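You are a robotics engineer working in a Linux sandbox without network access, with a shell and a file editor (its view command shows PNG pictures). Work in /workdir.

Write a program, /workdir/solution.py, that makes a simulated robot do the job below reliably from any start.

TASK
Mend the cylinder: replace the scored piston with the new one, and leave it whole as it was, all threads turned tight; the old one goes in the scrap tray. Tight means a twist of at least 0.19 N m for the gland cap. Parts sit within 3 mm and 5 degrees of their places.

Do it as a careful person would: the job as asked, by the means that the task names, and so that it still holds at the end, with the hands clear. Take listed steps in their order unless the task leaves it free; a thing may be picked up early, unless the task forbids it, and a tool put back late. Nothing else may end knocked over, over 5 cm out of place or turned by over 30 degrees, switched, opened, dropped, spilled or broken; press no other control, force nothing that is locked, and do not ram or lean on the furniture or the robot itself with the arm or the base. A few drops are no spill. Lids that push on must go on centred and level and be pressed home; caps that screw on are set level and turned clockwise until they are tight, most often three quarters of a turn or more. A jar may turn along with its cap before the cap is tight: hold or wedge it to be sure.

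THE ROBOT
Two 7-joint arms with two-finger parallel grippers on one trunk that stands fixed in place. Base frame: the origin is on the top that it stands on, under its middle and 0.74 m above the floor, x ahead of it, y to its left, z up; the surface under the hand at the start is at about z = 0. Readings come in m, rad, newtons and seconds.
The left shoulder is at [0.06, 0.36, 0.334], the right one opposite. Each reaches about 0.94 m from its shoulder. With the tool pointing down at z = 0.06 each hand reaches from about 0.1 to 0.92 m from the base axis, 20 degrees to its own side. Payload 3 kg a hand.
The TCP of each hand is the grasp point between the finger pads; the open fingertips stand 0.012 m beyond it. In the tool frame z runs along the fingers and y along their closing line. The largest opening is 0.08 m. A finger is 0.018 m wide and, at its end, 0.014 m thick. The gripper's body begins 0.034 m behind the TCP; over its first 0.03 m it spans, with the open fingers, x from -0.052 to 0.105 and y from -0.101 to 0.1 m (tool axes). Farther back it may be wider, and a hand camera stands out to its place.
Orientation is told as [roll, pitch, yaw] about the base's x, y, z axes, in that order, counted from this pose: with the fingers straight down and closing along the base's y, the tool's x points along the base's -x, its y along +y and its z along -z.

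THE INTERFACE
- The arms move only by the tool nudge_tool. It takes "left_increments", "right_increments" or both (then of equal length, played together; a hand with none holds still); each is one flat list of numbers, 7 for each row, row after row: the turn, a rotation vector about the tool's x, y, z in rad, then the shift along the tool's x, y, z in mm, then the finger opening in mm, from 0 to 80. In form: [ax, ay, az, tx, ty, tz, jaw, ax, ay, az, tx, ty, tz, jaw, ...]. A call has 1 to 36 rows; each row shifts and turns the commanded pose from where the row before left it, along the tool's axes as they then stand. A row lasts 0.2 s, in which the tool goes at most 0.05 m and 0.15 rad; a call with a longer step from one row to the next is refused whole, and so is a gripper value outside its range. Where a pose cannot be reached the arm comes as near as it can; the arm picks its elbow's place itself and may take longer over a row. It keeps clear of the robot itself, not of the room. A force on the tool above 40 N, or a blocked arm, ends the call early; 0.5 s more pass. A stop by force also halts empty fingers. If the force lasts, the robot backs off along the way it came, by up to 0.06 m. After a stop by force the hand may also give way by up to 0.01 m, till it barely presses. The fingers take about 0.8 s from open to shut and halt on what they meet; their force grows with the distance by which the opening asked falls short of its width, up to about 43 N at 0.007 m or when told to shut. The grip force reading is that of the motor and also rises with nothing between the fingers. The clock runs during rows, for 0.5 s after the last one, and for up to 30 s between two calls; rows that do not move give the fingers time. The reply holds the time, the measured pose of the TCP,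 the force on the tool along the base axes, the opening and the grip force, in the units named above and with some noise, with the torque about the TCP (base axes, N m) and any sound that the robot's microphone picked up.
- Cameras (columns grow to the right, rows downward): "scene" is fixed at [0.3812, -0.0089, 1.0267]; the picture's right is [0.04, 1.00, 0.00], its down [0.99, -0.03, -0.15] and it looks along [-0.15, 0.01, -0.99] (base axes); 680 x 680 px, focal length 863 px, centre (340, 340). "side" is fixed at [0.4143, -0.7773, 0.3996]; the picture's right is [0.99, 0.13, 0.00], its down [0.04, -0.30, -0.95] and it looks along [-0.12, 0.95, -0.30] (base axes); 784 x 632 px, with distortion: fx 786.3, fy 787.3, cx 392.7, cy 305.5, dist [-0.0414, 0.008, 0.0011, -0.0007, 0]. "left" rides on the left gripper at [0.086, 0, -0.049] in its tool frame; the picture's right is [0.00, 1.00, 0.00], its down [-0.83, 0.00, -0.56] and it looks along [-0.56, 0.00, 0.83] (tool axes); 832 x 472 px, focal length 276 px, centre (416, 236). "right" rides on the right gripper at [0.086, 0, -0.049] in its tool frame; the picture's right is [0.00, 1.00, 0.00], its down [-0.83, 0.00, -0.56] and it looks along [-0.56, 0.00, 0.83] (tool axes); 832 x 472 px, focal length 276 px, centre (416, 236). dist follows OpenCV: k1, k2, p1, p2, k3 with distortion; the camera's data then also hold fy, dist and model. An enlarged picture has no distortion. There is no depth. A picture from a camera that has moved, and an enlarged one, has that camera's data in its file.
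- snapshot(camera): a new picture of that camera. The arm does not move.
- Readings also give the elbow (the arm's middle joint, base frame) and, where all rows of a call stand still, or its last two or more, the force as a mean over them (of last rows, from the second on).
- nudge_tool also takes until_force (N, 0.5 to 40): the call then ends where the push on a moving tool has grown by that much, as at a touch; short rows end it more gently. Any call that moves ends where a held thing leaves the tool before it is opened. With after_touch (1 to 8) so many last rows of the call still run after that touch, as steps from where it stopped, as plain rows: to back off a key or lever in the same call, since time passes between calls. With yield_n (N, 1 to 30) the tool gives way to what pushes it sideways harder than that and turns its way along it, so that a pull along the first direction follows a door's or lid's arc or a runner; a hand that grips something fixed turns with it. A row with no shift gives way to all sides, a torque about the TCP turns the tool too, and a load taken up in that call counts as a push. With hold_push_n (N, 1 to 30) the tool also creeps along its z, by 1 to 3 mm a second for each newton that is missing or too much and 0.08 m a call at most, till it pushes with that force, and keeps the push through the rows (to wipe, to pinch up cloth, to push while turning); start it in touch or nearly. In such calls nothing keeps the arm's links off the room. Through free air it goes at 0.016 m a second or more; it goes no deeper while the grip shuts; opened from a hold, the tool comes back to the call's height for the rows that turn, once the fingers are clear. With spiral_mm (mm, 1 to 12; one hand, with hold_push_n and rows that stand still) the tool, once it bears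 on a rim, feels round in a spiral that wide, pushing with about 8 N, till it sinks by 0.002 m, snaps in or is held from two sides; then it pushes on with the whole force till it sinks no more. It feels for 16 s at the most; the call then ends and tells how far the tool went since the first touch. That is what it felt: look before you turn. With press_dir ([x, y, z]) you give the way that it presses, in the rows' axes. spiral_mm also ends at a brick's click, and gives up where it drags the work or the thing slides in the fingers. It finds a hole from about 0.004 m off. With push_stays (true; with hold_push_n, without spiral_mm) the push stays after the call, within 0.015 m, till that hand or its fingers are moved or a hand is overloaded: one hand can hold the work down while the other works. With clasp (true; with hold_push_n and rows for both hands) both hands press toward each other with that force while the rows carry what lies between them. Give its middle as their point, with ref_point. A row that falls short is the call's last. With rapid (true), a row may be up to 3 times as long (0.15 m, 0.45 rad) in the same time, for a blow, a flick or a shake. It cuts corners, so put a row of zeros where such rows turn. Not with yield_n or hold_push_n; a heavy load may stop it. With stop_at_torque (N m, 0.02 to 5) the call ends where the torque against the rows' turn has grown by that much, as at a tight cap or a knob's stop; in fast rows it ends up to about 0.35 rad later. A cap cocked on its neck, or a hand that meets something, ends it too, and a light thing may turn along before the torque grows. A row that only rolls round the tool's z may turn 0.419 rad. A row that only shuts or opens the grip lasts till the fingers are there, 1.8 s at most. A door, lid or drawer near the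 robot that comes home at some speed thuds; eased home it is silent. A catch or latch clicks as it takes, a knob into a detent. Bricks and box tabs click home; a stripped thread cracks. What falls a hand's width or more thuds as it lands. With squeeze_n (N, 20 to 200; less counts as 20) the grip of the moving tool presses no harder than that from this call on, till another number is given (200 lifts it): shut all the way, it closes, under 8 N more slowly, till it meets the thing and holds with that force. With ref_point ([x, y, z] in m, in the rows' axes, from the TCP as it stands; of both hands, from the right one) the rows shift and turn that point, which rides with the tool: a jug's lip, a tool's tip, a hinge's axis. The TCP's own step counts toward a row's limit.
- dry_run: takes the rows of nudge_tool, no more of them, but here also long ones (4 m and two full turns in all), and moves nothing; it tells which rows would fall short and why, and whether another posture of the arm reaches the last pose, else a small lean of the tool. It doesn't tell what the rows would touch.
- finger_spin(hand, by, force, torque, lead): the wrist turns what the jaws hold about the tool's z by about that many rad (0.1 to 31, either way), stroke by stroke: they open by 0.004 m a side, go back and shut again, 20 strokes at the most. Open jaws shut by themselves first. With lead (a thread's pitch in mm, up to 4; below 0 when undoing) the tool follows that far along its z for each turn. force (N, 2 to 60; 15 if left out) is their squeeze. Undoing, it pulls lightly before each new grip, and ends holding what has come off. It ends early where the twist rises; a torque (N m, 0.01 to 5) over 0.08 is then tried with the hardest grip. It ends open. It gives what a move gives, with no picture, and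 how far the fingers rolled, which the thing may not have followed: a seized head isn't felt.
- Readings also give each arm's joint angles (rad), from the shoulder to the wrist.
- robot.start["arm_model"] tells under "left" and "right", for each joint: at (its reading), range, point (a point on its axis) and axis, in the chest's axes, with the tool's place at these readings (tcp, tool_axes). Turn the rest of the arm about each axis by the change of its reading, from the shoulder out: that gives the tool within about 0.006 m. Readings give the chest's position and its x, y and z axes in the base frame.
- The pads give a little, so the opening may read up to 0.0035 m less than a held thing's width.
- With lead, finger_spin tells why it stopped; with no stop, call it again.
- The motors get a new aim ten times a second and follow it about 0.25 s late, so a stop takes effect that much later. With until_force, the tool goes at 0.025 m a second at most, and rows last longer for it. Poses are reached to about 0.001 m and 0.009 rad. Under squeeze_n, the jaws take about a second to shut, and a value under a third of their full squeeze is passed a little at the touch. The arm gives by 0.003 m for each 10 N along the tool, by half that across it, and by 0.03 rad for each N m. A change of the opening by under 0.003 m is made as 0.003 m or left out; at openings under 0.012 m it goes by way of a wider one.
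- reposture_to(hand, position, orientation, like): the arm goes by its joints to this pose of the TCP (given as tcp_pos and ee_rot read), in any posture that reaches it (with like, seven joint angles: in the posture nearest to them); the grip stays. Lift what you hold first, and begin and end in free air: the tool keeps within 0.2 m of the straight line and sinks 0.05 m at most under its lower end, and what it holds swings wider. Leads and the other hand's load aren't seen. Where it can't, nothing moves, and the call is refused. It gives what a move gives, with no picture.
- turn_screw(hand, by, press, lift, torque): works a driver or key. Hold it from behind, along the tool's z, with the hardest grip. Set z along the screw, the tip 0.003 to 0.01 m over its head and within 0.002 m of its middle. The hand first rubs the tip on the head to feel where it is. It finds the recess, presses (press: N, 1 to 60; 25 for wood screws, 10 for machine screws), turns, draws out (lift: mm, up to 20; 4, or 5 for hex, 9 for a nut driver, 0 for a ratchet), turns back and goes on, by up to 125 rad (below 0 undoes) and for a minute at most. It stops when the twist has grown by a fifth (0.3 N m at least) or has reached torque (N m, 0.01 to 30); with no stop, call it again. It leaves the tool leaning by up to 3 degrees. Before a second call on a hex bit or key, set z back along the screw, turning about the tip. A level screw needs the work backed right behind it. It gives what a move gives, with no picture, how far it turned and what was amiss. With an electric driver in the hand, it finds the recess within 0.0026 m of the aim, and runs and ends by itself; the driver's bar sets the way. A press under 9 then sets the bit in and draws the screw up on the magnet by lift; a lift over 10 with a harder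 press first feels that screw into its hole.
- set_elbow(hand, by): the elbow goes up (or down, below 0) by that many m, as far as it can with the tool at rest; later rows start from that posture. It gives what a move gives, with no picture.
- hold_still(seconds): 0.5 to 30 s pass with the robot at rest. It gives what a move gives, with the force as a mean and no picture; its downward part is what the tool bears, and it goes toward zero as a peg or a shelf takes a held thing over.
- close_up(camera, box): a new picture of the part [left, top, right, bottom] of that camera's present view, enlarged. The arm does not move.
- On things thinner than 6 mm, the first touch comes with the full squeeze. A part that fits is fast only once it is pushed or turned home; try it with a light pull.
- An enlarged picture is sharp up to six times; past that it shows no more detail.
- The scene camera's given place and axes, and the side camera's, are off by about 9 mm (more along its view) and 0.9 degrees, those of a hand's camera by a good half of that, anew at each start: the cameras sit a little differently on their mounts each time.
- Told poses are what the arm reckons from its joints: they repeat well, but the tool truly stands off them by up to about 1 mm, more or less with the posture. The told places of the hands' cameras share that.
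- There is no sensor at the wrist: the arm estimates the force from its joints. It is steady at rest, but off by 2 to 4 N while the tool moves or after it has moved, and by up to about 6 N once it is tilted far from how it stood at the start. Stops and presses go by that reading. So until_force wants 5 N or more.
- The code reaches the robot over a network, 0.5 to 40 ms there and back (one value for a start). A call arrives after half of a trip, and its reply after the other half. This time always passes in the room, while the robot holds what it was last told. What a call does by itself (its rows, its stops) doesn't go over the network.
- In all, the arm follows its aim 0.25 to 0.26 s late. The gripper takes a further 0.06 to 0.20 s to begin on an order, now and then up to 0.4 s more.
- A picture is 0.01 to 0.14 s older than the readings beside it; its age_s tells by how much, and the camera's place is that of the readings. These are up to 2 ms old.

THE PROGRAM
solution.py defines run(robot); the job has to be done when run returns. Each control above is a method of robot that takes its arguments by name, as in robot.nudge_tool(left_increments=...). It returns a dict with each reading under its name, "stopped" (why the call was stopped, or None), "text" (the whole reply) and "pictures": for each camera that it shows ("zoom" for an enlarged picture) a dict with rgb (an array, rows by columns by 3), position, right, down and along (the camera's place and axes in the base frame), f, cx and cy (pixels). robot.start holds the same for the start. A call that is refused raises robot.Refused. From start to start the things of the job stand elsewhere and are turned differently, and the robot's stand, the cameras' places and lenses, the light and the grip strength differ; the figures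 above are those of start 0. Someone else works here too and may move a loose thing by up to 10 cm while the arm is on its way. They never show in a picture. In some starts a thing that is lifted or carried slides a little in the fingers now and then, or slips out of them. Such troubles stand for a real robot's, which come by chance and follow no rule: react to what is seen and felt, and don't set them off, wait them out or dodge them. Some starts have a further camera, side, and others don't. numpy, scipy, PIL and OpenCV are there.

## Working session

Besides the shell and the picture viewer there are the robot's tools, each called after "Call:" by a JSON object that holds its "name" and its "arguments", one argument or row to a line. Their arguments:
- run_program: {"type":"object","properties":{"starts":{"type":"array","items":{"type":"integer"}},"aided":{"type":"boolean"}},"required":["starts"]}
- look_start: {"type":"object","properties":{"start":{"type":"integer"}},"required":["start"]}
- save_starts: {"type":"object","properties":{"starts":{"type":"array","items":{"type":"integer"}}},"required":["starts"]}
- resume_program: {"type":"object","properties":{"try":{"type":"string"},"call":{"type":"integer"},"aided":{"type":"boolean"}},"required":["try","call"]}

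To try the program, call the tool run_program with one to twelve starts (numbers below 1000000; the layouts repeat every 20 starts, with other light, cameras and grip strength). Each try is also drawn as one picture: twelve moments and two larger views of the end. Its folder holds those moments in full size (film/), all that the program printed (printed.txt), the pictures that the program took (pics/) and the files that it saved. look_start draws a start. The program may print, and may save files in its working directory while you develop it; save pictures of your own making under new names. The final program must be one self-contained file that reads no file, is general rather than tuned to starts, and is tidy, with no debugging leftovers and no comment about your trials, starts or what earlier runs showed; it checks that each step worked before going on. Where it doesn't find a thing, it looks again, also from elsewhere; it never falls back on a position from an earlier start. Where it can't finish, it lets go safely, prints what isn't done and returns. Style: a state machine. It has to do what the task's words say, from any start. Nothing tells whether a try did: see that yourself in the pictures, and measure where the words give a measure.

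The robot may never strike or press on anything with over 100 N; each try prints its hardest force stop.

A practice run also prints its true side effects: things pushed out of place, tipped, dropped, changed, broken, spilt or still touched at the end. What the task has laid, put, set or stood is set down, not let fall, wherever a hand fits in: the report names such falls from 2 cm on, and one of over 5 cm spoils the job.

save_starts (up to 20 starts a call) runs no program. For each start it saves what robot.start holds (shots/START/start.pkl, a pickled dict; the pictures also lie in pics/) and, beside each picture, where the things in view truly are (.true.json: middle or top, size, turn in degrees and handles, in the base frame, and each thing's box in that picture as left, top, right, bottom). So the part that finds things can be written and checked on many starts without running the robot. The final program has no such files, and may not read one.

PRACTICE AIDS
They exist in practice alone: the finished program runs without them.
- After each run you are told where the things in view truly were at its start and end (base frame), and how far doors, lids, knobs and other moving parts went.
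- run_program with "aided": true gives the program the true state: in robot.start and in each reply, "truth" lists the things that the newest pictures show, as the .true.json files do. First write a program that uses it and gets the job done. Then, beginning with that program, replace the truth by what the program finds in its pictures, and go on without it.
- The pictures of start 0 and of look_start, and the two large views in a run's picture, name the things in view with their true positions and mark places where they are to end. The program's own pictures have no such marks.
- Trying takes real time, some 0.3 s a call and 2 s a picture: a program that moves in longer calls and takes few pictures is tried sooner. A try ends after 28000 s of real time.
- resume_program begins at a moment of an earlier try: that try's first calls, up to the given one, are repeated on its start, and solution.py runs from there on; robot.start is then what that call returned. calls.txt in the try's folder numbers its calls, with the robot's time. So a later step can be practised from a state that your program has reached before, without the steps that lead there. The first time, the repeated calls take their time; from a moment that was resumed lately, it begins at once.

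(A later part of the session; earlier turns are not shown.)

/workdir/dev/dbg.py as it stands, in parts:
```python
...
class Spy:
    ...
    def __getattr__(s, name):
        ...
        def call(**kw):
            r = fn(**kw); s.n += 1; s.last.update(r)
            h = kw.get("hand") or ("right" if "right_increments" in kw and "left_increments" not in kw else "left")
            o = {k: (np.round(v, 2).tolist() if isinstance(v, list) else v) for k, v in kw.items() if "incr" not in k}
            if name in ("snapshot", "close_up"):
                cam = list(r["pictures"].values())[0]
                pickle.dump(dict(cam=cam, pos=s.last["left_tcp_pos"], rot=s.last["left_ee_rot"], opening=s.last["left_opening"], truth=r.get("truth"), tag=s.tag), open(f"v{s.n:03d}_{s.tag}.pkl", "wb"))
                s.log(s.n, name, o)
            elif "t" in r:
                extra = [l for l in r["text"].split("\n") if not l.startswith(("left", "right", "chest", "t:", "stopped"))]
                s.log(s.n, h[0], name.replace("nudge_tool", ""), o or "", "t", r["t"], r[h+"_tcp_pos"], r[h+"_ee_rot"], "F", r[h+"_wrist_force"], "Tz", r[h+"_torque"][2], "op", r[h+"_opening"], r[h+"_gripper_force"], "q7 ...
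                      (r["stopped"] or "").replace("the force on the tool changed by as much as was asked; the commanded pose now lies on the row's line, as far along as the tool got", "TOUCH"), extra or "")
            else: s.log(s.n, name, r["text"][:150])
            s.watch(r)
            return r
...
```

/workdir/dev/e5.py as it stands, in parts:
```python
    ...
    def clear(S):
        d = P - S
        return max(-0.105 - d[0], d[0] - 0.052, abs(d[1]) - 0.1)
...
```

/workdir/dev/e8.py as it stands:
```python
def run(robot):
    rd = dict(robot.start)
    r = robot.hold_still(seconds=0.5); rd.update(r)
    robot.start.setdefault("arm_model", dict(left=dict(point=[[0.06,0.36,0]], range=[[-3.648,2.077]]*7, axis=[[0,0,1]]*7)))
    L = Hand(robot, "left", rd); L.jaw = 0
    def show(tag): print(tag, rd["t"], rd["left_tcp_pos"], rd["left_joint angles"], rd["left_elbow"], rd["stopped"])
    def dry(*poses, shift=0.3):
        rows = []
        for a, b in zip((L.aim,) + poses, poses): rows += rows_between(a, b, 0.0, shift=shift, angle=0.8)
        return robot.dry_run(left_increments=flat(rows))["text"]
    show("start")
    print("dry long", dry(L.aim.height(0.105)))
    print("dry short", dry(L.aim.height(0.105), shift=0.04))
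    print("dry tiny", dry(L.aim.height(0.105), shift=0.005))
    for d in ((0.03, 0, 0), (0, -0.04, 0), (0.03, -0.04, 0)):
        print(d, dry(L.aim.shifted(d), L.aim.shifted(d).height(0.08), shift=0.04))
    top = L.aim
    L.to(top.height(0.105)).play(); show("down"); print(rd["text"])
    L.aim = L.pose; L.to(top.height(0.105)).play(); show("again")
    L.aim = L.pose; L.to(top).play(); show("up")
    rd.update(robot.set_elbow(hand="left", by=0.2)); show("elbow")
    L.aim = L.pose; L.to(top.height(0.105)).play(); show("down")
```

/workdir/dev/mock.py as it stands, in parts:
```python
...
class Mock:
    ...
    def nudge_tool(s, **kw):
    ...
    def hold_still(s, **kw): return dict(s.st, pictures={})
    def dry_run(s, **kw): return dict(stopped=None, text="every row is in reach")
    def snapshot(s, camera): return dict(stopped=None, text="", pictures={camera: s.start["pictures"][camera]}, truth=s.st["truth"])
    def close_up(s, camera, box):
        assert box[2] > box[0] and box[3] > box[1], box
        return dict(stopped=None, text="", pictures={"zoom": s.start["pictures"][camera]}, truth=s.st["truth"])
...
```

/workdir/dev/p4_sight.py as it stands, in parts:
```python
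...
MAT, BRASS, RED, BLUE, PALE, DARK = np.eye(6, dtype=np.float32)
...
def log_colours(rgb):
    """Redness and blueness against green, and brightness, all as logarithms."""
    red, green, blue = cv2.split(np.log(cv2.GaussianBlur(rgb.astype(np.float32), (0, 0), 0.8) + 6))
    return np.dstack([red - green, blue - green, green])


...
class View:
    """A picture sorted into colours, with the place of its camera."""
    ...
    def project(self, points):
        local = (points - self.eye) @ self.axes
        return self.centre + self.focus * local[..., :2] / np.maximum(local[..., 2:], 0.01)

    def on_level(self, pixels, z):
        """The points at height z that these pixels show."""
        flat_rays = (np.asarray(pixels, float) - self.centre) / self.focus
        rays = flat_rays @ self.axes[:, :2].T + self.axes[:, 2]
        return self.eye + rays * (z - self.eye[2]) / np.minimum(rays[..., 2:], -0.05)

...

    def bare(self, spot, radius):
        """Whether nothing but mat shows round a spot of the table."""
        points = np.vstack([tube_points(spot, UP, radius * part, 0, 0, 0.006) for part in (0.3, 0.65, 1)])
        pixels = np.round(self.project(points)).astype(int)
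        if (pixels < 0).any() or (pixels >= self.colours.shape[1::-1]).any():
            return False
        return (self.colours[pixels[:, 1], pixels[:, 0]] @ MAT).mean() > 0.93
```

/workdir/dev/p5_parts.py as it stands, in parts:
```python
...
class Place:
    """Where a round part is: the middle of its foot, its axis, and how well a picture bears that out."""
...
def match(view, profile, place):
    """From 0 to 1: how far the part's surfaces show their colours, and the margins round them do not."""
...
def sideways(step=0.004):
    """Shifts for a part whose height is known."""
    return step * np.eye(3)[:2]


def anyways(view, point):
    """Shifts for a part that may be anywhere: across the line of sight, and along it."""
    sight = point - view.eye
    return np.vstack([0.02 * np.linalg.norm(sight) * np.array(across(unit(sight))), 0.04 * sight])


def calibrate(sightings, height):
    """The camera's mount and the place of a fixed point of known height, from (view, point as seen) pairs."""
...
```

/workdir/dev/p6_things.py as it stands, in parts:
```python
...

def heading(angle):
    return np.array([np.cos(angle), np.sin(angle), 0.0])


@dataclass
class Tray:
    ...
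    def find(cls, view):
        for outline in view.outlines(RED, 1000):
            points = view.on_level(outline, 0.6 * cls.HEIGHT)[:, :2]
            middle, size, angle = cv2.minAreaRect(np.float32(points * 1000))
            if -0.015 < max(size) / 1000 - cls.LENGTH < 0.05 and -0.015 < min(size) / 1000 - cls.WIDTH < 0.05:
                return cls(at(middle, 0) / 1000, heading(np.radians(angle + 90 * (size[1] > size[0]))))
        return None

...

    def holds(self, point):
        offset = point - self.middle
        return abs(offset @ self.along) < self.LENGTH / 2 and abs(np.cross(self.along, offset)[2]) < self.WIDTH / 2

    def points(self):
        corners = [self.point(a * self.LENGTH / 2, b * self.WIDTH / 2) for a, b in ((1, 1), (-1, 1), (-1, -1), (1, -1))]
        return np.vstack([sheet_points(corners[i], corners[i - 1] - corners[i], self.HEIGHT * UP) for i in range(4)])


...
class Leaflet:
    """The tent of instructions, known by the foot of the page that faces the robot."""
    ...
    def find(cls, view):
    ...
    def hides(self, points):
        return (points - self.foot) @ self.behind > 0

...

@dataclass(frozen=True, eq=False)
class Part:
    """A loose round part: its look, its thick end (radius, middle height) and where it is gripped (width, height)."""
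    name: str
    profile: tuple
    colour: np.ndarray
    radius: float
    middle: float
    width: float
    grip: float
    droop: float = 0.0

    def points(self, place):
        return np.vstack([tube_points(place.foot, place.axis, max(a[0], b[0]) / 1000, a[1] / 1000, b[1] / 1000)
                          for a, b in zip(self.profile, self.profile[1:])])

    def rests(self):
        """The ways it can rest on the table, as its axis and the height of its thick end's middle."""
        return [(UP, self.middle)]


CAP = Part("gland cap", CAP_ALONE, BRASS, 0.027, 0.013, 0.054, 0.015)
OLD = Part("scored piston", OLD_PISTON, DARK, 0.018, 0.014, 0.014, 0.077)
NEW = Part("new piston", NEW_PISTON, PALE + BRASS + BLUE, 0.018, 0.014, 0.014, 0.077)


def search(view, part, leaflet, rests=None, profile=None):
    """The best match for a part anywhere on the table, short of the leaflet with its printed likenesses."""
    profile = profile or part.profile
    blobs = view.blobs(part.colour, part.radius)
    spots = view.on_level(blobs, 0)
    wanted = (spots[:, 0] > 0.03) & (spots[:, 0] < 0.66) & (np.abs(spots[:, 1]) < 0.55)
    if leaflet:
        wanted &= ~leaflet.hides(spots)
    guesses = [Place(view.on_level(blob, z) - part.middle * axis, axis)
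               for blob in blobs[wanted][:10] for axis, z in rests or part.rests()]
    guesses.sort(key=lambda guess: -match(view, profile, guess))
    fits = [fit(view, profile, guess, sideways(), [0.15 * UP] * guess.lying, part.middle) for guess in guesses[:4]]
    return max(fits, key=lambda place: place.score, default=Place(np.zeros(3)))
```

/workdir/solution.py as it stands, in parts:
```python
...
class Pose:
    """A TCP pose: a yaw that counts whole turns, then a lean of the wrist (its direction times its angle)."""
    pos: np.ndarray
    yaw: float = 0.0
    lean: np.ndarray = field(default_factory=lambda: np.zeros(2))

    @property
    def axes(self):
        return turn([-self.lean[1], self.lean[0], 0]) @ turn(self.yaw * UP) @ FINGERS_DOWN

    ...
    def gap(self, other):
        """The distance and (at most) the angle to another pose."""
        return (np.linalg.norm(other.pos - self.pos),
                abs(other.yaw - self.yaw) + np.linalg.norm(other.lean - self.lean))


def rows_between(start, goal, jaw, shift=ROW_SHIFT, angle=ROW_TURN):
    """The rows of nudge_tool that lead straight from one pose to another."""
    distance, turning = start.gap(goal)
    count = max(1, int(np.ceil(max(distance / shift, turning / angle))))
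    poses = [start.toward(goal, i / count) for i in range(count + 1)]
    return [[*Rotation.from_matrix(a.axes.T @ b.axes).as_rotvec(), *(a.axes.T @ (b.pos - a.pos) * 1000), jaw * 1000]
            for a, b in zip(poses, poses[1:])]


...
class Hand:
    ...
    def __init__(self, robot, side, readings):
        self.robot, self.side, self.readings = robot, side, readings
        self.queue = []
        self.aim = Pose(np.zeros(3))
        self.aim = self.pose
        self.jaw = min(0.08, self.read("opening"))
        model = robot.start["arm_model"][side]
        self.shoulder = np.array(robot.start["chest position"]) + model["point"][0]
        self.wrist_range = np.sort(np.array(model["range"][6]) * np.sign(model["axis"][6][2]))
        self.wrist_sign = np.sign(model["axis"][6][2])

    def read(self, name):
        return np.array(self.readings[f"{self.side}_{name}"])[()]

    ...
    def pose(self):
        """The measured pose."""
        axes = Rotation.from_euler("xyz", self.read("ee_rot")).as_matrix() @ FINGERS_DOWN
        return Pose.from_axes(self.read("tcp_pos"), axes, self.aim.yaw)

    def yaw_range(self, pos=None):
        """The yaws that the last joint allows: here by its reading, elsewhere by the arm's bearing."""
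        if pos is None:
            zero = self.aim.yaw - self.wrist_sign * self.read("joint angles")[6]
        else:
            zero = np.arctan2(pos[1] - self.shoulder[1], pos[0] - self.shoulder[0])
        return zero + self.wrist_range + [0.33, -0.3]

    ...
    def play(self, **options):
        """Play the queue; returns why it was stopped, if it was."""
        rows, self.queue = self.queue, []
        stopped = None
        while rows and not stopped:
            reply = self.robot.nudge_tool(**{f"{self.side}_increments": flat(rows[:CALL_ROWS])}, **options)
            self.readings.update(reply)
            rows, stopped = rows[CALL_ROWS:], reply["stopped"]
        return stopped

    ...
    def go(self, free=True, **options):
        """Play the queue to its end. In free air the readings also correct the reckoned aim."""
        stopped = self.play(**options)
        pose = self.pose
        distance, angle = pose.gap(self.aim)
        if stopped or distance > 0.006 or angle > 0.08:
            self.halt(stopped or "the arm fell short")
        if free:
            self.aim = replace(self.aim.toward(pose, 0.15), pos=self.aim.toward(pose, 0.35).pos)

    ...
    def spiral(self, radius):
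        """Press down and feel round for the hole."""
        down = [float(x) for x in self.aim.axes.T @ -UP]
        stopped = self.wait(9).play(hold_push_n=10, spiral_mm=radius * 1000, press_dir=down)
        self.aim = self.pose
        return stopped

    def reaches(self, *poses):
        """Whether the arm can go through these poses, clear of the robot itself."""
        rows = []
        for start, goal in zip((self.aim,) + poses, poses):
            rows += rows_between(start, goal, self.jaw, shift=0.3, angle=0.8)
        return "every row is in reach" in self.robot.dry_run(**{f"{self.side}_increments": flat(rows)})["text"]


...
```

```bash
cd /workdir && cat > dev/p1_head.py <<'EOF'
"""Replace the scored piston of a clamped cylinder, with the left arm and its hand camera.

The job is a state machine (class Job). After every step, and after anything that goes wrong, it
looks the table over and picks the next step from what it sees. Lengths are in m and angles in rad.
"""
from dataclasses import dataclass, field, replace
from enum import Enum, auto

import cv2
import numpy as np
from scipy.optimize import least_squares, minimize
from scipy.spatial.transform import Rotation

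UP = np.array([0.0, 0.0, 1.0])


class Trouble(Exception):
    """A step did not work."""


def at(point, z):
    """The point straight above or below `point` at height z."""
    return np.array([point[0], point[1], z])


def apart(first, second):
    """The level distance between points."""
    return np.linalg.norm((first - second)[..., :2], axis=-1)


def unit(vector):
    return vector / max(np.linalg.norm(vector), 1e-12)


def heading(angle):
    return np.array([np.cos(angle), np.sin(angle), 0.0])


def across(axis):
    """Two unit vectors at right angles to an axis and to each other."""
    first = unit(np.cross(axis, [1.0, 0, 0] if abs(axis[0]) < 0.8 else [0, 1.0, 0]))
    return first, np.cross(axis, first)


def turn(vector):
    """The matrix of a rotation vector."""
    return Rotation.from_rotvec(vector).as_matrix()


def wrap(angle):
    return (angle + np.pi) % (2 * np.pi) - np.pi
EOF
cat > dev/p2_motion.py <<'EOF'


# ---------------------------------------------------------------- the arms

FINGERS_DOWN = np.diag([-1.0, 1.0, -1.0])
ROW_SHIFT, ROW_TURN, ROW_ROLL, CALL_ROWS = 0.04, 0.14, 0.4, 36
WIDE_OPEN = 0.08


@dataclass
class Pose:
    """A TCP pose: a yaw that counts whole turns, then a lean of the wrist (its direction times its angle)."""
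    pos: np.ndarray
    yaw: float = 0.0
    lean: np.ndarray = field(default_factory=lambda: np.zeros(2))

    @classmethod
    def pitched(cls, pos, yaw, pitch):
        """A pose that leans about the fingers' closing line; above 0 the camera is on the upper side."""
        return cls(np.array(pos, float), yaw, pitch * heading(yaw)[:2])

    @classmethod
    def from_axes(cls, pos, axes, near_yaw):
        back = -axes[:, 2]
        lean = unit(back[:2]) * np.arctan2(np.hypot(*back[:2]), back[2])
        level = turn([lean[1], -lean[0], 0]) @ axes @ FINGERS_DOWN
        return cls(np.array(pos, float), near_yaw + wrap(np.arctan2(level[1, 0], level[0, 0]) - near_yaw), lean)

    @property
    def axes(self):
        return turn([-self.lean[1], self.lean[0], 0]) @ turn(self.yaw * UP) @ FINGERS_DOWN

    @property
    def pitch(self):
        return self.lean @ heading(self.yaw)[:2]

    def height(self, z):
        return replace(self, pos=at(self.pos, z))

    def shifted(self, shift):
        return replace(self, pos=self.pos + shift)

    def toward(self, other, part):
        return Pose(self.pos + part * (other.pos - self.pos), self.yaw + part * (other.yaw - self.yaw),
                    self.lean + part * (other.lean - self.lean))

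    def gap(self, other):
        """The distance and (at most) the angle to another pose."""
        return (np.linalg.norm(other.pos - self.pos),
                abs(other.yaw - self.yaw) + np.linalg.norm(other.lean - self.lean))


def rows_between(start, goal, jaw, shift=ROW_SHIFT, angle=ROW_TURN):
    """The rows of nudge_tool that lead straight from one pose to another."""
    distance, turning = start.gap(goal)
    count = int(np.ceil(max(distance / shift, turning / angle) - 1e-9))
    poses = [start] + [start.toward(goal, (i + 1) / count) for i in range(count)]
    return [[*Rotation.from_matrix(a.axes.T @ b.axes).as_rotvec(), *(a.axes.T @ (b.pos - a.pos) * 1000), jaw * 1000]
            for a, b in zip(poses, poses[1:])]


class Hand:
    """One arm. Moves are queued with to, roll, open, shut and wait, and played by go."""

    def __init__(self, robot, side):
        self.robot, self.side, self.readings = robot, side, robot.start
        model = robot.start["arm_model"][side]
        self.shoulder = np.array(robot.start["chest position"]) + model["point"][0]
        self.wrist_sign = np.sign(model["axis"][6][2])
        self.wrist_range = np.sort(self.wrist_sign * np.array(model["range"][6]))
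        self.queue, self.aim, self.jaw = [], self.pose, WIDE_OPEN

    def read(self, name):
        return self.readings[f"{self.side}_{name}"]

    def bearing(self, pos):
        return np.arctan2(pos[1] - self.shoulder[1], pos[0] - self.shoulder[0])

    @property
    def wrist(self):
        return self.wrist_sign * self.read("joint angles")[6]

    @property
    def pose(self):
        """The measured pose."""
        pos, axes = self.read("tcp_pos"), Rotation.from_euler("xyz", self.read("ee_rot")).as_matrix() @ FINGERS_DOWN
        return Pose.from_axes(pos, axes, self.bearing(pos) + self.wrist)

    def yaw_range(self, pos=None):
        """The yaws that the last joint allows: here by its reading, elsewhere by the arm's bearing."""
        return (self.aim.yaw - self.wrist if pos is None else self.bearing(pos)) + self.wrist_range + [0.33, -0.3]

    def grips(self, width):
        return self.jaw == 0 and abs(self.read("opening") - width) < 0.004

    def to(self, *goals, shift=ROW_SHIFT):
        for goal in goals:
            self.queue += rows_between(self.aim, goal, self.jaw, shift)
            self.aim = goal
        return self

    def roll(self, yaw, rise=0.0, angle=ROW_ROLL):
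        """Turn about the upright tool's z alone; `rise` follows a thread."""
        goal = replace(self.aim.shifted(rise * UP), yaw=yaw)
        self.queue += rows_between(self.aim, goal, self.jaw, angle=angle)
        self.aim = goal
        return self

    def open(self, width):
        changed, self.jaw = width != self.jaw, width
        return self.wait(int(changed))

    def shut(self):
        return self.open(0.0)

    def wait(self, rows=1):
        self.queue += [[0] * 6 + [self.jaw * 1000]] * rows
        return self

    def increments(self, rows):
        return {f"{self.side}_increments": [round(float(number), 6) for row in rows for number in row]}

    def play(self, **options):
        """Play the queue; returns why it was stopped, if it was."""
        rows, self.queue = self.queue, []
        for first in range(0, len(rows), CALL_ROWS):
            self.readings = self.robot.nudge_tool(**self.increments(rows[first:first + CALL_ROWS]), **options)
            if self.readings["stopped"]:
                return self.readings["stopped"]
        return None

    def check_arrival(self, stopped):
        distance, angle = self.pose.gap(self.aim)
        if stopped or distance > 0.006 or angle > 0.08:
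            raise Trouble(stopped or "the arm fell short")

    def go(self, free=True, **options):
        """Play the queue to its end. In free air the readings also correct the reckoned aim."""
        self.check_arrival(self.play(**options))
        if free:
            self.aim = replace(self.aim.toward(self.pose, 0.15), pos=self.aim.toward(self.pose, 0.35).pos)

    def feel(self, pos, force=7.0):
        """Go slowly and straight toward a point; returns whether something was touched on the way."""
        start, way = self.aim, unit(pos - self.aim.pos)
        stopped = self.to(replace(start, pos=pos), shift=0.005).play(until_force=force)
        if stopped and "as much as was asked" in stopped:
            self.aim = start.shifted(way * ((self.pose.pos - start.pos) @ way))
            return True
        self.check_arrival(stopped)
        return False

    def spiral(self, radius):
        """Press down and feel round for the hole."""
        down = [float(x) for x in self.aim.axes.T @ -UP]
        self.wait(9).play(hold_push_n=10, spiral_mm=radius * 1000, press_dir=down)
        self.aim = self.pose

    def screw(self, yaw, rise, angle, torque):
        """Roll till the twist has grown by `torque`; returns whether it has."""
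        stopped = self.roll(yaw, rise, angle).play(stop_at_torque=torque)
        if stopped and "torque grew" in stopped:
            self.aim = self.pose
            return True
        self.check_arrival(stopped)
        return False

    def reaches(self, *poses):
        """Whether the arm can go through these poses, clear of the robot itself."""
        rows = [row for start, goal in zip((self.aim,) + poses, poses)
                for row in rows_between(start, goal, self.jaw, shift=0.15, angle=0.6)]
        return "every row is in reach" in self.robot.dry_run(**self.increments(rows))["text"]
EOF
cat > dev/p3_room.py <<'EOF'


# ---------------------------------------------------------------- room for the hand

def hand_boxes(jaw):
    """The fingers, the gripper's body, the camera and the wrist, as corner pairs in the tool frame."""
    half = jaw / 2 + 0.02
    return np.array([[[-0.009, -half, -0.034], [0.009, half, 0.012]],
                     [[-0.052, -0.103, -0.11], [0.035, 0.103, -0.034]],
                     [[0.03, -0.035, -0.11], [0.106, 0.035, -0.034]],
                     [[-0.07, -0.07, -0.17], [0.07, 0.07, -0.11]],
                     [[-0.11, -0.11, -0.3], [0.11, 0.11, -0.17]]])


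def lowest_points(pose):
    """How high each of the hand's boxes is above the table."""
    return pose.pos[2] + (hand_boxes(WIDE_OPEN) * pose.axes[2]).min(axis=1).sum(axis=1)


def clearance(pose, jaw, obstacles):
    """The least distance from the hand to the obstacle points; below 0 if one is inside it."""
    boxes = hand_boxes(jaw)
    local = ((obstacles - pose.pos) @ pose.axes)[:, None, :]
    outside = np.maximum(boxes[:, 0] - local, local - boxes[:, 1])
    return (np.linalg.norm(np.maximum(outside, 0), axis=2) + np.minimum(outside.max(axis=2), 0)).min()


def tube_points(foot, axis, radius, low, high, spacing=0.012):
    """Points all round a cylinder."""
    first, second = across(axis)
    angles = np.linspace(0, 2 * np.pi, max(8, int(2 * np.pi * radius / spacing)), endpoint=False)
    ring = radius * (np.outer(np.cos(angles), first) + np.outer(np.sin(angles), second))
    heights = np.linspace(low, high, 1 + int(np.ceil((high - low) / spacing)))
    return (foot + ring[None] + heights[:, None, None] * axis).reshape(-1, 3)


def sheet_points(corner, first, second, spacing=0.015):
    """Points all over a parallelogram."""
    a, b = (np.linspace(0, 1, 2 + int(np.linalg.norm(edge) / spacing)) for edge in (first, second))
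    return (corner + a[:, None, None] * first + b[None, :, None] * second).reshape(-1, 3)
EOF
python3 - <<'EOF'
s=open('/workdir/dev/p4_sight.py').read()
a=s.index('    def bare(')
s=s[:a]+'''    def share(self, colour, points):
        """The share of these points that show a colour; those outside the picture do not."""
        pixels = np.float32(self.project(points))[None]
        return cv2.remap(self.colours @ colour, pixels, None, cv2.INTER_LINEAR).mean()


class Camera:
    """A hand's camera, with what has been learnt of its light and its mount."""

    def __init__(self, robot, name):
        self.robot, self.name = robot, name
        self.mat, self.mount = None, np.zeros(6)

    def look(self):
        picture = self.robot.snapshot(camera=self.name)["pictures"][self.name]
        if self.mat is None:
            upper_half = picture["rgb"][:len(picture["rgb"]) // 2]
            self.mat = np.median(log_colours(upper_half), axis=(0, 1))
        return View(picture, self.mat, self.mount)

    def zoom(self, view, point, radius):
        """An enlarged picture of what lies round a point in the present view."""
        size = np.array(view.colours.shape[1::-1])
        half = int(np.clip(radius * view.focus / np.linalg.norm(point - view.eye), 40, size[1] / 2))
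        middle = np.clip(view.project(point), half, size - half).astype(int)
        box = [int(edge) for edge in (*(middle - half), *(middle + half))]
        return View(self.robot.close_up(camera=self.name, box=box)["pictures"]["zoom"], self.mat, self.mount)
'''
open('/workdir/dev/p4_sight.py','w').write(s)

s=open('/workdir/dev/p6_things.py').read()
s=s.replace('''def heading(angle):
    return np.array([np.cos(angle), np.sin(angle), 0.0])


''','')
a=s.index('    def holds('); b=s.index('    def points(self):\n        corners')
s=s[:a]+'''    def loaded(self, view):
        """Whether something dark is in it."""
        inside = [at(self.point(a, b), 0.015) for a in np.linspace(-0.06, 0.06, 40) for b in np.linspace(-0.04, 0.04, 27)]
        return view.share(DARK, np.array(inside)) > 0.02

'''+s[b:]
a=s.index('@dataclass(frozen=True, eq=False)')
s=s[:a]+'''@dataclass(frozen=True, eq=False)
class Part:
    """A loose round part."""
    name: str
    profile: tuple
    colour: np.ndarray
    radius: float   # of its thick end
    length: float
    width: float    # where it is gripped
    grip: float     # the height of that above its foot
    droop: float    # of its axis when it lies on its side
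    MIDDLE = 0.013  # the height of the thick end's middle

    def points(self, place):
        return np.vstack([tube_points(place.foot, place.axis, self.radius, 0, 2 * self.MIDDLE),
                          tube_points(place.foot, place.axis, 0.007, 0, self.length)])

    def rests(self):
        """The ways it can rest on the table, as its axis and the height of its thick end's middle."""
        lying = [(heading(angle) * np.cos(self.droop) - UP * np.sin(self.droop), self.radius)
                 for angle in np.arange(16) * np.pi / 8]
        return [(UP, self.MIDDLE)] + lying + [(-UP, self.length - self.MIDDLE)] * (self.droop == 0)


CAP = Part("gland cap", CAP_ALONE, BRASS, 0.027, 0.028, 0.054, 0.015, 0.0)
OLD = Part("scored piston", OLD_PISTON, DARK, 0.018, 0.094, 0.014, 0.077, 0.15)
NEW = Part("new piston", NEW_PISTON, PALE + BRASS + BLUE, 0.018, 0.094, 0.014, 0.077, 0.15)


def fit_resting(view, part, guess):
    """Match a part that rests as in the guess, but may be shifted or, if it lies, turned."""
    return fit(view, part.profile, guess, sideways(), [0.15 * UP] * guess.lying, part.MIDDLE)


def best_resting(view, part, rests, pixels):
    """Matches for a part with its thick end near one of these pixels, best first."""
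    guesses = [Place(view.on_level(pixel, z) - part.MIDDLE * axis, axis) for pixel in pixels for axis, z in rests]
    guesses.sort(key=lambda guess: -match(view, part.profile, guess))
    return sorted((fit_resting(view, part, guess) for guess in guesses[:4]), key=lambda place: -place.score)
'''
open('/workdir/dev/p6_things.py','w').write(s)
EOF
cat > dev/p7_job.py <<'EOF'


# ---------------------------------------------------------------- the job

BORE_FLOOR, BORE_RIM, CAP_HOME = 0.026, 0.09, 0.074  # heights; the last is that of the tight cap's foot
THREAD, LEAD = 6 * np.pi, 0.0015 / (2 * np.pi)       # the cap's thread: its length, and its rise for each rad
STOP_TWIST, TIGHT_TWIST, TIGHT_SQUEEZE = 0.3, 0.28, 24
ABOVE_ALL = 0.135
SURE_MATCH = 0.8
MOST_TROUBLES, MOST_STEPS, MOST_STROKES = 14, 120, 8

PARKED = Pose(np.array([0.45, -0.6, 0.4]), -0.5)
SURVEYS = [Pose.pitched([0.3, -0.03, 0.36], 0.0, 0.18), Pose.pitched([0.36, -0.2, 0.34], 0.0, 0.45),
           Pose.pitched([0.42, 0.2, 0.34], 0.0, 0.45), Pose.pitched([0.3, -0.03, 0.34], 0.0, 0.65)]


class State(Enum):
    PREPARE = auto()
    ASSESS = auto()
    MEASURE = auto()
    UNSCREW = auto()
    TAKE = auto()
    PUT_DOWN = auto()
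    SCRAP = auto()
    INSERT = auto()
    SEAT = auto()
    TIGHTEN = auto()
    RECOVER = auto()
    DONE = auto()


@dataclass
class Hold:
    """A part in the fingers: its place in the tool frame, and the hand's pitch when it was taken."""
    part: Part
    place: Place
    pitch: float

    @classmethod
    def of(cls, part, place, pose):
        foot = pose.axes.T @ (place.foot - pose.pos)
        return cls(part, Place(foot * [1, 0, 1], pose.axes.T @ place.axis), pose.pitch)

    @property
    def righting(self):
        """The change of pitch that stands the part up or, if it is upside down, lays it on its side."""
        change = wrap(np.arctan2(self.place.axis[0], -self.place.axis[2]) - self.pitch)
        return change if abs(change) < 2.4 else np.copysign(np.pi / 2, -self.pitch)

    def place_at(self, pose):
        return Place(pose.pos + pose.axes @ self.place.foot, pose.axes @ self.place.axis)

    def pose_on(self, spot, yaw, pitch):
        """The pose in which the part's thick end is over a spot and its lowest point at the spot's height."""
        place = self.place_at(Pose.pitched(np.zeros(3), yaw, pitch))
        return Pose.pitched(spot - at(place.point(Part.MIDDLE), self.part.points(place)[:, 2].min()), yaw, pitch)


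class Job:
    """Each state is the method of that name, which returns the next state or raises Trouble."""

    def __init__(self, robot):
        self.robot = robot
        self.hand, self.idle_hand, self.camera = Hand(robot, "left"), Hand(robot, "right"), Camera(robot, "left")
        self.cylinder = self.tray = self.leaflet = None
        self.places = {}
        self.sightings, self.calibrated = [], False
        self.wanted = self.hold = None
        self.chosen, self.failed = None, []
        self.parked = self.scrapped = self.fitted = self.tight = False

    def run(self):
        state, troubles = State.PREPARE, 0
        for _ in range(MOST_STEPS):
            if state is State.DONE:
                print("Done: the new piston is in, the cap is tight and the scored piston is in the scrap tray.")
                return
            if troubles >= MOST_TROUBLES:
                break
            try:
                state = getattr(self, state.name.lower())()
            except (Trouble, self.robot.Refused) as trouble:
                print(f"{state.name}: {trouble}")
                if state is State.RECOVER:
                    self.hold = None  # what cannot be lifted is stuck fast, and cannot fall
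                state, troubles = State.RECOVER, troubles + 1
        self.give_up()

    # ------------------------------------------------------------ states

    def prepare(self):
        """Take the right arm out of the way."""
        idle = self.idle_hand
        idle.queue, idle.aim = [], idle.pose
        idle.to(idle.aim.height(max(idle.aim.pos[2], 0.34)), PARKED).go()
        self.parked = True
        self.hand.to(self.hand.aim.height(max(self.hand.aim.pos[2], 0.34)))
        return State.ASSESS

    def assess(self):
        """Look the table over, from other places too if need be, and choose the next step."""
        for pose in SURVEYS:
            if pose is not SURVEYS[0] and not self.hand.reaches(pose):
                continue
            self.travel(pose)
            view = self.camera.look()
            self.tray = Tray.find(view) or self.tray
            if pose is SURVEYS[0] and not self.hold:
                self.leaflet = Leaflet.find(view) or self.leaflet
            state = self.tray and self.next_step(view)
            if state:
                return state
        raise Trouble(f"the {self.wanted.name if self.tray else 'scrap tray'} is nowhere to be seen")

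    def measure(self):
        """See the cap from two opposite sides, which gives both the cylinder's axis and the camera's mount."""
        low, _ = self.hover_over_cylinder()
        for yaw in (low + np.pi, low):
            self.hand.roll(yaw).wait().go()
            view, cap = self.cap_on_cylinder(self.camera.look())
            if cap.score < SURE_MATCH:
                raise Trouble("the cap does not look as it should")
            self.sightings.append((view, cap.point(Part.MIDDLE)))
        mount, middle, worst = calibrate(self.sightings, CAP_HOME + Part.MIDDLE)
        if worst > 5:
            raise Trouble("the views of the cap disagree")
        self.camera.mount, self.cylinder, self.calibrated = mount, at(middle, 0), True
        return State.UNSCREW

    def unscrew(self):
        """Undo the cap stroke by stroke, till a light pull lifts it."""
        hand, self.tight = self.hand, False
        low, high = self.hover_over_cylinder()
        foot = self.inspect_cap().foot[2]
        for _ in range(MOST_STROKES):
            self.grip_cap(foot, low)
            rise = np.clip(CAP_HOME + THREAD * LEAD - foot, 0, (high - low) * LEAD)
            hand.roll(high, rise).go(free=False)
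            foot, turned = foot + rise, hand.aim
            if rise < (high - low) * LEAD and not hand.feel(turned.pos + 0.008 * UP, 10):
                self.lift(Hold.of(CAP, Place(at(self.cylinder, foot)), turned))
                return State.PUT_DOWN
        raise Trouble("the cap does not come off")

    def take(self):
        """Pick up the wanted part, after a close look at it."""
        hand, part, place = self.hand, self.wanted, self.places[self.wanted]
        jaw = min(WIDE_OPEN, part.width + 0.026)
        pose = self.choose(self.grips_on(part, place), jaw, part)
        hand.open(WIDE_OPEN)
        self.travel(pose.shifted(0.052 * UP))
        if place.foot[2] != BORE_FLOOR:
            pose, place = self.home_in(part, place, pose)
        hand.open(jaw).go()
        if hand.feel(pose.pos):
            raise Trouble(f"the fingers met something on their way to the {part.name}")
        hand.shut().go(free=False, squeeze_n=200)
        if not hand.grips(part.width):
            raise Trouble(f"the fingers missed the {part.name}")
        self.lift(Hold.of(part, place, pose))
        if part is OLD:
            return State.SCRAP
        if place.axis[2] < 0.9:
            return State.PUT_DOWN
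        return State.INSERT if part is NEW else State.SEAT

    def put_down(self):
        """Set the held part on a free spot of the table, the right way up or a step nearer to that."""
        hold, obstacles = self.hold, self.obstacles(self.hold.part)
        shortfalls = [0.0] if abs(hold.righting) < 0.2 else [0.0, 0.15, 0.3]
        options = []
        for radius in (0.15, 0.18, 0.22, 0.26):
            for spot in (self.cylinder + radius * heading(angle) for angle in np.arange(18) * np.pi / 9):
                room = apart(obstacles, spot).min()
                if spot[0] > 0.17 and room > 0.055 and self.from_shoulders(spot) > 0.28:
                    cost = 10 * radius + 20 * max(0, 0.09 - room)
                    options += [(cost + 6 * short, spot, hold.pitch + hold.righting - np.copysign(short, hold.righting))
                                for short in shortfalls]
        self.set_down(options, MAT, 0.04)
        return State.ASSESS

    def scrap(self):
        """Set the scored piston down in the tray."""
        spots = [at(self.tray.point(a, b), Tray.FLOOR) for a in (0, -0.03, 0.03) for b in (0, -0.018, 0.018)]
        costs = [20 * apart(spot, self.tray.middle) + 40 * max(0, 0.32 - self.from_shoulders(spot)) for spot in spots]
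        self.set_down([(cost, spot, self.hold.pitch) for cost, spot in zip(costs, spots)], RED, 0.032)
        return State.ASSESS

    def insert(self):
        """Lower the new piston down to the floor of the bore."""
        self.mate(BORE_FLOOR, surely_home=0.03, surely_in=0.03)
        self.fitted = True
        return State.ASSESS

    def seat(self):
        """Lower the cap over the rod onto the start of its thread."""
        self.mate(CAP_HOME + THREAD * LEAD, surely_home=0.002, surely_in=0.019)
        return State.TIGHTEN

    def tighten(self):
        """Screw the cap down, the last stretch slowly, till it bears the twist and is back at its height."""
        hand = self.hand
        low, high = self.hover_over_cylinder()
        cap = self.inspect_cap()
        if cap.foot[2] > CAP_HOME + THREAD * LEAD + 0.0025 or apart(cap.foot, self.cylinder) > 0.0025:
            print("The cap does not sit on its thread.")
            return State.UNSCREW
        to_go = np.clip((cap.foot[2] - CAP_HOME) / LEAD, 0, THREAD)
        for _ in range(MOST_STROKES):
            self.grip_cap(CAP_HOME + to_go * LEAD, high, TIGHT_SQUEEZE)
            quick = np.clip(to_go - 2.0, 0, high - low)
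            met = (hand.screw(high - quick, -quick * LEAD, ROW_ROLL, STOP_TWIST)
                   or hand.screw(low, -min(high - quick - low, to_go - quick) * LEAD, 0.1, STOP_TWIST))
            to_go = max(0.0, to_go - (high - hand.aim.yaw))
            if (met or to_go == 0) and self.twist_borne() >= TIGHT_TWIST:
                break
        else:
            raise Trouble("the cap does not come tight")
        hand.to(hand.aim.height(ABOVE_ALL + 0.012)).wait().go()
        if self.inspect_cap().foot[2] > CAP_HOME + 0.0015:
            print("The cap is stuck short of its place.")
            return State.UNSCREW
        self.tight = True
        return State.ASSESS

    def recover(self):
        """Keep what is still safely held, let go of anything else, and rise clear."""
        hand = self.hand
        self.failed += [self.chosen] if self.chosen else []
        self.chosen, hand.queue = None, []
        hand.wait().play()
        hand.aim = hand.pose
        if self.hold and not hand.grips(self.hold.part.width):
            self.hold = None
        if not self.hold and hand.jaw == 0 and hand.read("opening") > 0.005:
            hand.open(min(WIDE_OPEN, hand.read("opening") + 0.016))
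        self.rise()
        return State.ASSESS if self.parked else State.PREPARE

    def give_up(self):
        """Let go safely and say what is left to do."""
        for step in (self.recover, self.put_down, self.recover, self.lower_and_let_go):
            try:
                if self.hold or step == self.recover:
                    step()
            except (Trouble, self.robot.Refused) as trouble:
                print(f"While stopping: {trouble}")
        left = [text for done, text in ((self.scrapped, "the scored piston is not in the scrap tray"),
                                        (self.fitted, "the new piston is not in the cylinder"),
                                        (self.tight, "the cap has not been put back and tightened")) if not done]
        print(f"Not finished: {'; '.join(left) or 'the last check was not passed'}.")

    # ------------------------------------------------------------ looking

    def next_step(self, view):
        """The step that this view calls for, or None if it does not show the part needed for that."""
        if self.hold:
            return State.SCRAP if self.hold.part is OLD else State.PUT_DOWN
        if not self.calibrated:
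            return self.first_step(view)
        close, cap = self.cap_on_cylinder(view)
        capped = cap.score > SURE_MATCH and apart(cap.foot, self.cylinder) < 0.01
        in_bore = Place(at(self.cylinder, BORE_FLOOR))
        tip = fit(close, OLD_TIP, in_bore, sideways(0.001))
        old_in_bore = tip.score > SURE_MATCH and apart(tip.foot, self.cylinder) < 0.005
        self.scrapped = not old_in_bore and self.tray.loaded(view)
        missing = [part for part, in_place in ((OLD, old_in_bore or self.scrapped), (NEW, self.fitted), (CAP, capped))
                   if not in_place and not self.spot(view, part)]
        if capped and not self.fitted:
            return State.UNSCREW
        self.wanted = next((part for part, done in ((OLD, self.scrapped), (NEW, self.fitted), (CAP, capped))
                            if not done), None)
        if self.wanted is None:
            return State.DONE if self.tight else State.TIGHTEN
        if old_in_bore:
            self.places[OLD] = in_bore
        elif self.wanted is NEW and NEW in missing and apart(self.places.get(NEW, in_bore).foot, self.cylinder) < 0.01:
            self.places[NEW] = in_bore  # lost over the bore and not on the table: the fingers will feel for it
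            missing.remove(NEW)
        return None if self.wanted in missing else State.TAKE

    def first_step(self, view):
        """Find the cylinder by its cap."""
        self.wanted, self.cylinder = CAP, None
        close, cap = self.search(view, replace(CAP, profile=CAP_ON_ROD), [(UP, CAP_HOME + Part.MIDDLE)])
        if not cap:
            return None
        self.cylinder = at(cap.foot, 0)
        cap = fit(close, CAP_ON_ROD, cap, anyways(close, cap.foot))
        self.sightings = [(close, cap.point(Part.MIDDLE))]
        self.wanted = NEW
        return State.MEASURE if self.spot(view, NEW) else None

    def search(self, view, part, rests):
        """An enlarged view that shows a part for sure, and its place. The leaflet's printed likenesses are left out."""
        blobs = view.blobs(part.colour, part.radius)
        spots = view.on_level(blobs, 0)
        likely = (spots[:, 0] > 0.03) & (spots[:, 0] < 0.66) & (np.abs(spots[:, 1]) < 0.55)
        if self.leaflet:
            likely &= ~self.leaflet.hides(spots)
        if self.cylinder is not None:
            likely &= apart(spots, self.cylinder) > 0.055
        tried = []
        for rough in best_resting(view, part, rests, blobs[likely][:8]):
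            middle = rough.point(Part.MIDDLE)
            if rough.score > 0.65 and all(apart(middle, other) > 0.02 for other in tried):
                tried.append(middle)
                close = self.camera.zoom(view, rough.point(part.length / 2), 0.07)
                place = best_resting(close, part, rests, [close.project(middle)])[0]
                if place.score > SURE_MATCH:
                    return close, place
        return None, None

    def spot(self, view, part):
        """Note where a part rests on the table; returns whether it was found."""
        _, place = self.search(view, part, part.rests())
        if place:
            self.places[part] = place
        return bool(place)

    def cap_on_cylinder(self, view):
        """An enlarged view of the cylinder's top, and the best match for the cap there."""
        guess = Place(at(self.cylinder, CAP_HOME + 0.003))
        close = self.camera.zoom(view, guess.point(0.02), 0.055)
        return close, fit(close, CAP_ON_ROD, guess, anyways(close, guess.foot))

    def inspect_cap(self):
        _, cap = self.cap_on_cylinder(self.camera.look())
        if cap.score < SURE_MATCH or apart(cap.foot, self.cylinder) > 0.01:
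            raise Trouble("the cap is not on the cylinder")
        return cap

    def home_in(self, part, place, pose):
        """Hover over a part till it is seen to be where the hand expects it; returns the grip and the place."""
        first = place
        for _ in range(5):
            close = self.camera.zoom(self.camera.look(), place.point(part.length / 2), 0.03 + part.length / 2)
            seen = fit_resting(close, part, place)
            if seen.score < SURE_MATCH or apart(seen.foot, first.foot) > 0.012:
                raise Trouble(f"the {part.name} is not where it was")
            shift = at(seen.point(part.grip) - place.point(part.grip), 0)
            pose, place = Pose.pitched(pose.pos + shift, pose.yaw + np.cross(place.axis, seen.axis)[2], pose.pitch), seen
            self.hand.to(pose.height(self.hand.aim.pos[2])).wait().go()
            if np.linalg.norm(shift) < 0.0015:
                return pose, place
        raise Trouble(f"the {part.name} does not stay still")

    # ------------------------------------------------------------ planning

    def obstacles(self, apart_from):
        """Points on the cylinder in its fixture, the tray, the leaflet and the loose parts but one."""
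        points = [tube_points(self.cylinder, UP, radius, 0, top)
                  for radius, top in ((0.09, 0.015), (0.065, 0.035), (0.04, 0.07), (0.028, 0.09))]
        points += [thing.points() for thing in (self.tray, self.leaflet) if thing]
        points += [part.points(place) for part, place in self.places.items() if part is not apart_from]
        return np.vstack(points)

    def from_shoulders(self, point):
        return min(apart(point, hand.shoulder) for hand in (self.hand, self.idle_hand))

    def yaws(self, point, first=0.0, step=np.pi / 8):
        """The yaws `first` plus so many steps that the wrist allows at a point."""
        low, high = self.hand.yaw_range(point)
        return first + step * np.arange(np.ceil((low - first) / step), (high - first) / step)

    def grips_on(self, part, place):
        """Poses that grip a part, each with a cost: the nearer upright the hand is with the part righted, the better."""
        point = place.point(part.grip)
        yaws = self.yaws(point, np.arctan2(place.axis[1], place.axis[0]), np.pi) if place.lying else self.yaws(point)
        options = []
        for yaw in yaws:
            for pitch in (0.0, 0.18, -0.18, 0.36, -0.36, 0.54, -0.54, 0.7):
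                pose = Pose.pitched(point, yaw, pitch)
                pose = pose.shifted(UP * max(0, 0.0025 - lowest_points(pose)[0]))
                righting = 0 if part is OLD else Hold.of(part, place, pose).righting
                options.append((4 * abs(pitch + righting), pose))
        return options

    def choose(self, options, jaw, part):
        """The cheapest of the (cost, pose) options that leaves the hand room and is in reach."""
        obstacles, ranked = self.obstacles(part), []
        for cost, pose in options:
            if lowest_points(pose)[1:].min() > 0.003:
                room = clearance(pose, jaw, obstacles)
                tried = sum(other.gap(pose)[0] < 0.02 and other.gap(pose)[1] < 0.5 for other in self.failed)
                if room > 0.003:
                    ranked.append((cost + 60 * max(0, 0.025 - room) + 0.1 * abs(pose.yaw - self.hand.aim.yaw)
                                   + 0.3 * tried, pose))
        for _, pose in sorted(ranked, key=lambda option: option[0])[:120]:
            if self.hand.reaches(*self.route(pose), pose.height(ABOVE_ALL + 0.08)):
                self.chosen = pose
                return pose
        raise Trouble(f"the hand has no way to get there with the {part.name}")

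    def safe_height(self, pose):
        """The TCP height at which the hand and its load pass over the cylinder and the parts."""
        lowest = lowest_points(pose).min()
        if self.hold:
            lowest = min(lowest, self.hold.part.points(self.hold.place_at(pose))[:, 2].min())
        return ABOVE_ALL + pose.pos[2] - lowest

    def route(self, goal):
        """Up, across and down."""
        start = self.hand.aim
        level = max(self.safe_height(start), self.safe_height(goal))
        return start.height(max(level, start.pos[2])), goal.height(max(level, goal.pos[2])), goal

    # ------------------------------------------------------------ moving

    def travel(self, goal):
        self.hand.to(*self.route(goal)).wait().go()
        if self.hold and not self.hand.grips(self.hold.part.width):
            raise Trouble(f"the {self.hold.part.name} is no longer held")

    def rise(self):
        hand = self.hand
        hand.to(hand.aim.height(max(self.safe_height(hand.aim), hand.aim.pos[2])), shift=0.018).go()
        if not self.hold:
            hand.open(WIDE_OPEN)

    def lift(self, hold):
        self.hold = hold
        self.rise()

    def let_go(self):
        hand, hold, self.hold, self.chosen = self.hand, self.hold, None, None
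        self.places[hold.part] = hold.place_at(hand.aim)
        hand.open(min(WIDE_OPEN, hold.part.width + 0.022))
        self.rise()

    def lower_and_let_go(self):
        self.hand.feel(at(self.hand.aim.pos, 0.01))
        self.let_go()

    def set_down(self, options, colour, radius):
        """Set the held part on one of the (cost, spot, pitch) options, if only `colour` shows round that spot."""
        hand, hold = self.hand, self.hold
        poses = [(cost, hold.pose_on(spot, yaw, pitch)) for cost, spot, pitch in options for yaw in self.yaws(spot)]
        pose = self.choose(poses, min(WIDE_OPEN, hold.part.width + 0.026), hold.part)
        self.travel(pose.height(self.safe_height(pose)))
        spot = at(hold.place_at(pose).point(Part.MIDDLE), 0)
        around = np.vstack([tube_points(spot, UP, part * radius, 0, 0, 0.004) for part in (0.3, 0.65, 1)])
        if self.camera.look().share(colour, around) < 0.93:
            raise Trouble(f"the spot for the {hold.part.name} is not as expected")
        hand.to(pose.shifted(0.045 * UP)).go()
        if not hand.feel(pose.pos - 0.008 * UP, 6) or hand.aim.pos[2] > pose.pos[2] + 0.026:
            raise Trouble(f"the {hold.part.name} did not come to rest at the expected height")
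        self.let_go()

    def mate(self, height, surely_home, surely_in):
        """Lower the held part along the cylinder's axis toward a height, feeling for the way where it catches.

        It may hang lower in the fingers than when it was taken, so the hand may stop short by `surely_in`.
        """
        hand, hold = self.hand, self.hold
        spot = at(self.cylinder, height)
        pose = self.choose([(0, hold.pose_on(spot, yaw, hold.pitch)) for yaw in self.yaws(spot)],
                           min(WIDE_OPEN, hold.part.width + 0.026), hold.part)
        self.travel(pose.height(self.safe_height(pose)))
        self.places[hold.part] = Place(spot)
        caught = np.inf
        for _ in range(4):
            if not hand.feel(at(hand.aim.pos, pose.pos[2] - 0.008), 8):
                raise Trouble(f"the {hold.part.name} met nothing")
            short = hand.aim.pos[2] - pose.pos[2]
            if short < surely_home or short > caught - 0.002:
                break
            caught = short
            hand.spiral(0.004)
        if short > surely_in or not hand.grips(hold.part.width):
            raise Trouble(f"the {hold.part.name} does not go into its place")
        self.let_go()

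    def hover_over_cylinder(self):
        """Bring the open hand upright over the rod; returns the range of yaws there."""
        hand = self.hand
        low, high = hand.yaw_range(self.cylinder)
        pose = Pose(at(self.cylinder, ABOVE_ALL + 0.012), np.clip(hand.aim.yaw, low + 0.3, high - 0.3))
        hand.open(WIDE_OPEN)
        self.travel(pose)
        return hand.yaw_range()

    def grip_cap(self, foot, yaw, squeeze=200):
        """Take a new grip on the cap on the cylinder, with its foot at this height."""
        hand = self.hand
        pose = Pose(at(self.cylinder, foot + CAP.grip + 0.001), yaw)
        if hand.jaw == WIDE_OPEN:
            hand.roll(yaw).open(CAP.width + 0.016).go()
            if hand.feel(pose.pos):
                raise Trouble("the fingers met something on their way to the cap")
        else:
            hand.open(CAP.width + 0.011).to(replace(pose, yaw=hand.aim.yaw)).roll(yaw).go(free=False)
        hand.shut().go(free=False, squeeze_n=squeeze)
        if not hand.grips(CAP.width):
            raise Trouble("the fingers missed the cap")

    def twist_borne(self):
        """Turn the gripped cap a little further and let go; returns the twist that it bore."""
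        hand = self.hand
        hand.roll(hand.aim.yaw - 0.08, angle=0.04).wait(3).go(free=False)
        loaded = hand.read("torque")[2]
        hand.open(CAP.width + 0.011).wait(3).go(free=False)
        return loaded - hand.read("torque")[2]


def run(robot):
    Job(robot).run()
EOF
grep -n "Tz" runs/005_start4/printed.txt | tail -20 | cut -c1-200; grep -n -i "torque\|Tz" runs/008_start1/printed.txt | tail -12 | cut -c1-220
```

```text
77:tighten  t 134.3 p [0.3346, -0.0002, 0.0915] [0.0, 0.002, -2.653] F [0.3, 0.1, 1.4] Tz 0.69 op 0.0536 27.2 q7 -1.642  
79:tighten  t 135.1 p [0.3344, -0.0002, 0.0915] [0.0, 0.002, -2.726] F [0.0, 1.1, 2.2] Tz 0.61 op 0.054 27.2 q7 -1.709  
81:tighten  t 135.8 p [0.3347, -0.0001, 0.0915] [0.0, 0.002, -2.782] F [-0.2, 0.6, 1.8] Tz 0.51 op 0.054 27.2 q7 -1.761  
83:tighten  t 136.5 p [0.3347, -0.0001, 0.0915] [0.0, 0.002, -2.847] F [-1.0, -0.3, -0.2] Tz 0.32 op 0.054 27.1 q7 -1.82  
85:tighten  t 137.3 p [0.3347, -0.0, 0.0915] [0.0, 0.002, -2.913] F [0.0, 0.8, 1.2] Tz 0.24 op 0.0536 27.5 q7 -1.88  
87:tighten  t 138.0 p [0.3351, -0.0, 0.0915] [0.0, 0.001, -2.969] F [1.6, 0.7, 0.1] Tz 0.14 op 0.0533 27.1 q7 -1.934  
89:tighten  t 138.8 p [0.3344, -0.0001, 0.0915] [0.0, 0.002, -3.011] F [-1.6, 0.7, 0.5] Tz 0.66 op 0.0533 27.0 q7 -1.97  
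91:tighten  t 139.5 p [0.3346, -0.0, 0.0915] [0.0, 0.002, -3.073] F [-0.1, 0.8, -0.1] Tz 0.73 op 0.0536 26.5 q7 -2.03  
93:tighten  t 140.2 p [0.3351, -0.0, 0.0916] [0.0, 0.004, -3.138] F [0.5, 0.9, 0.0] Tz 0.59 op 0.054 27.8 q7 -2.086  
95:tighten  t 141.0 p [0.3346, -0.0, 0.0916] [0.0, 0.003, 3.082] F [-0.6, 2.7, 0.4] Tz 0.33 op 0.054 26.7 q7 -2.145  
97:tighten  t 141.7 p [0.3344, -0.0, 0.0916] [0.0, 0.003, 3.018] F [-0.1, 2.1, 0.5] Tz 0.29 op 0.054 27.3 q7 -2.204  
99:nudge_tool  t 143.2 p [0.3346, 0.0001, 0.15] [0.0, 0.003, 3.009] F [-0.2, 0.7, 0.2] Tz 0.08 op 0.0699 0.0 q7 -2.323  
```

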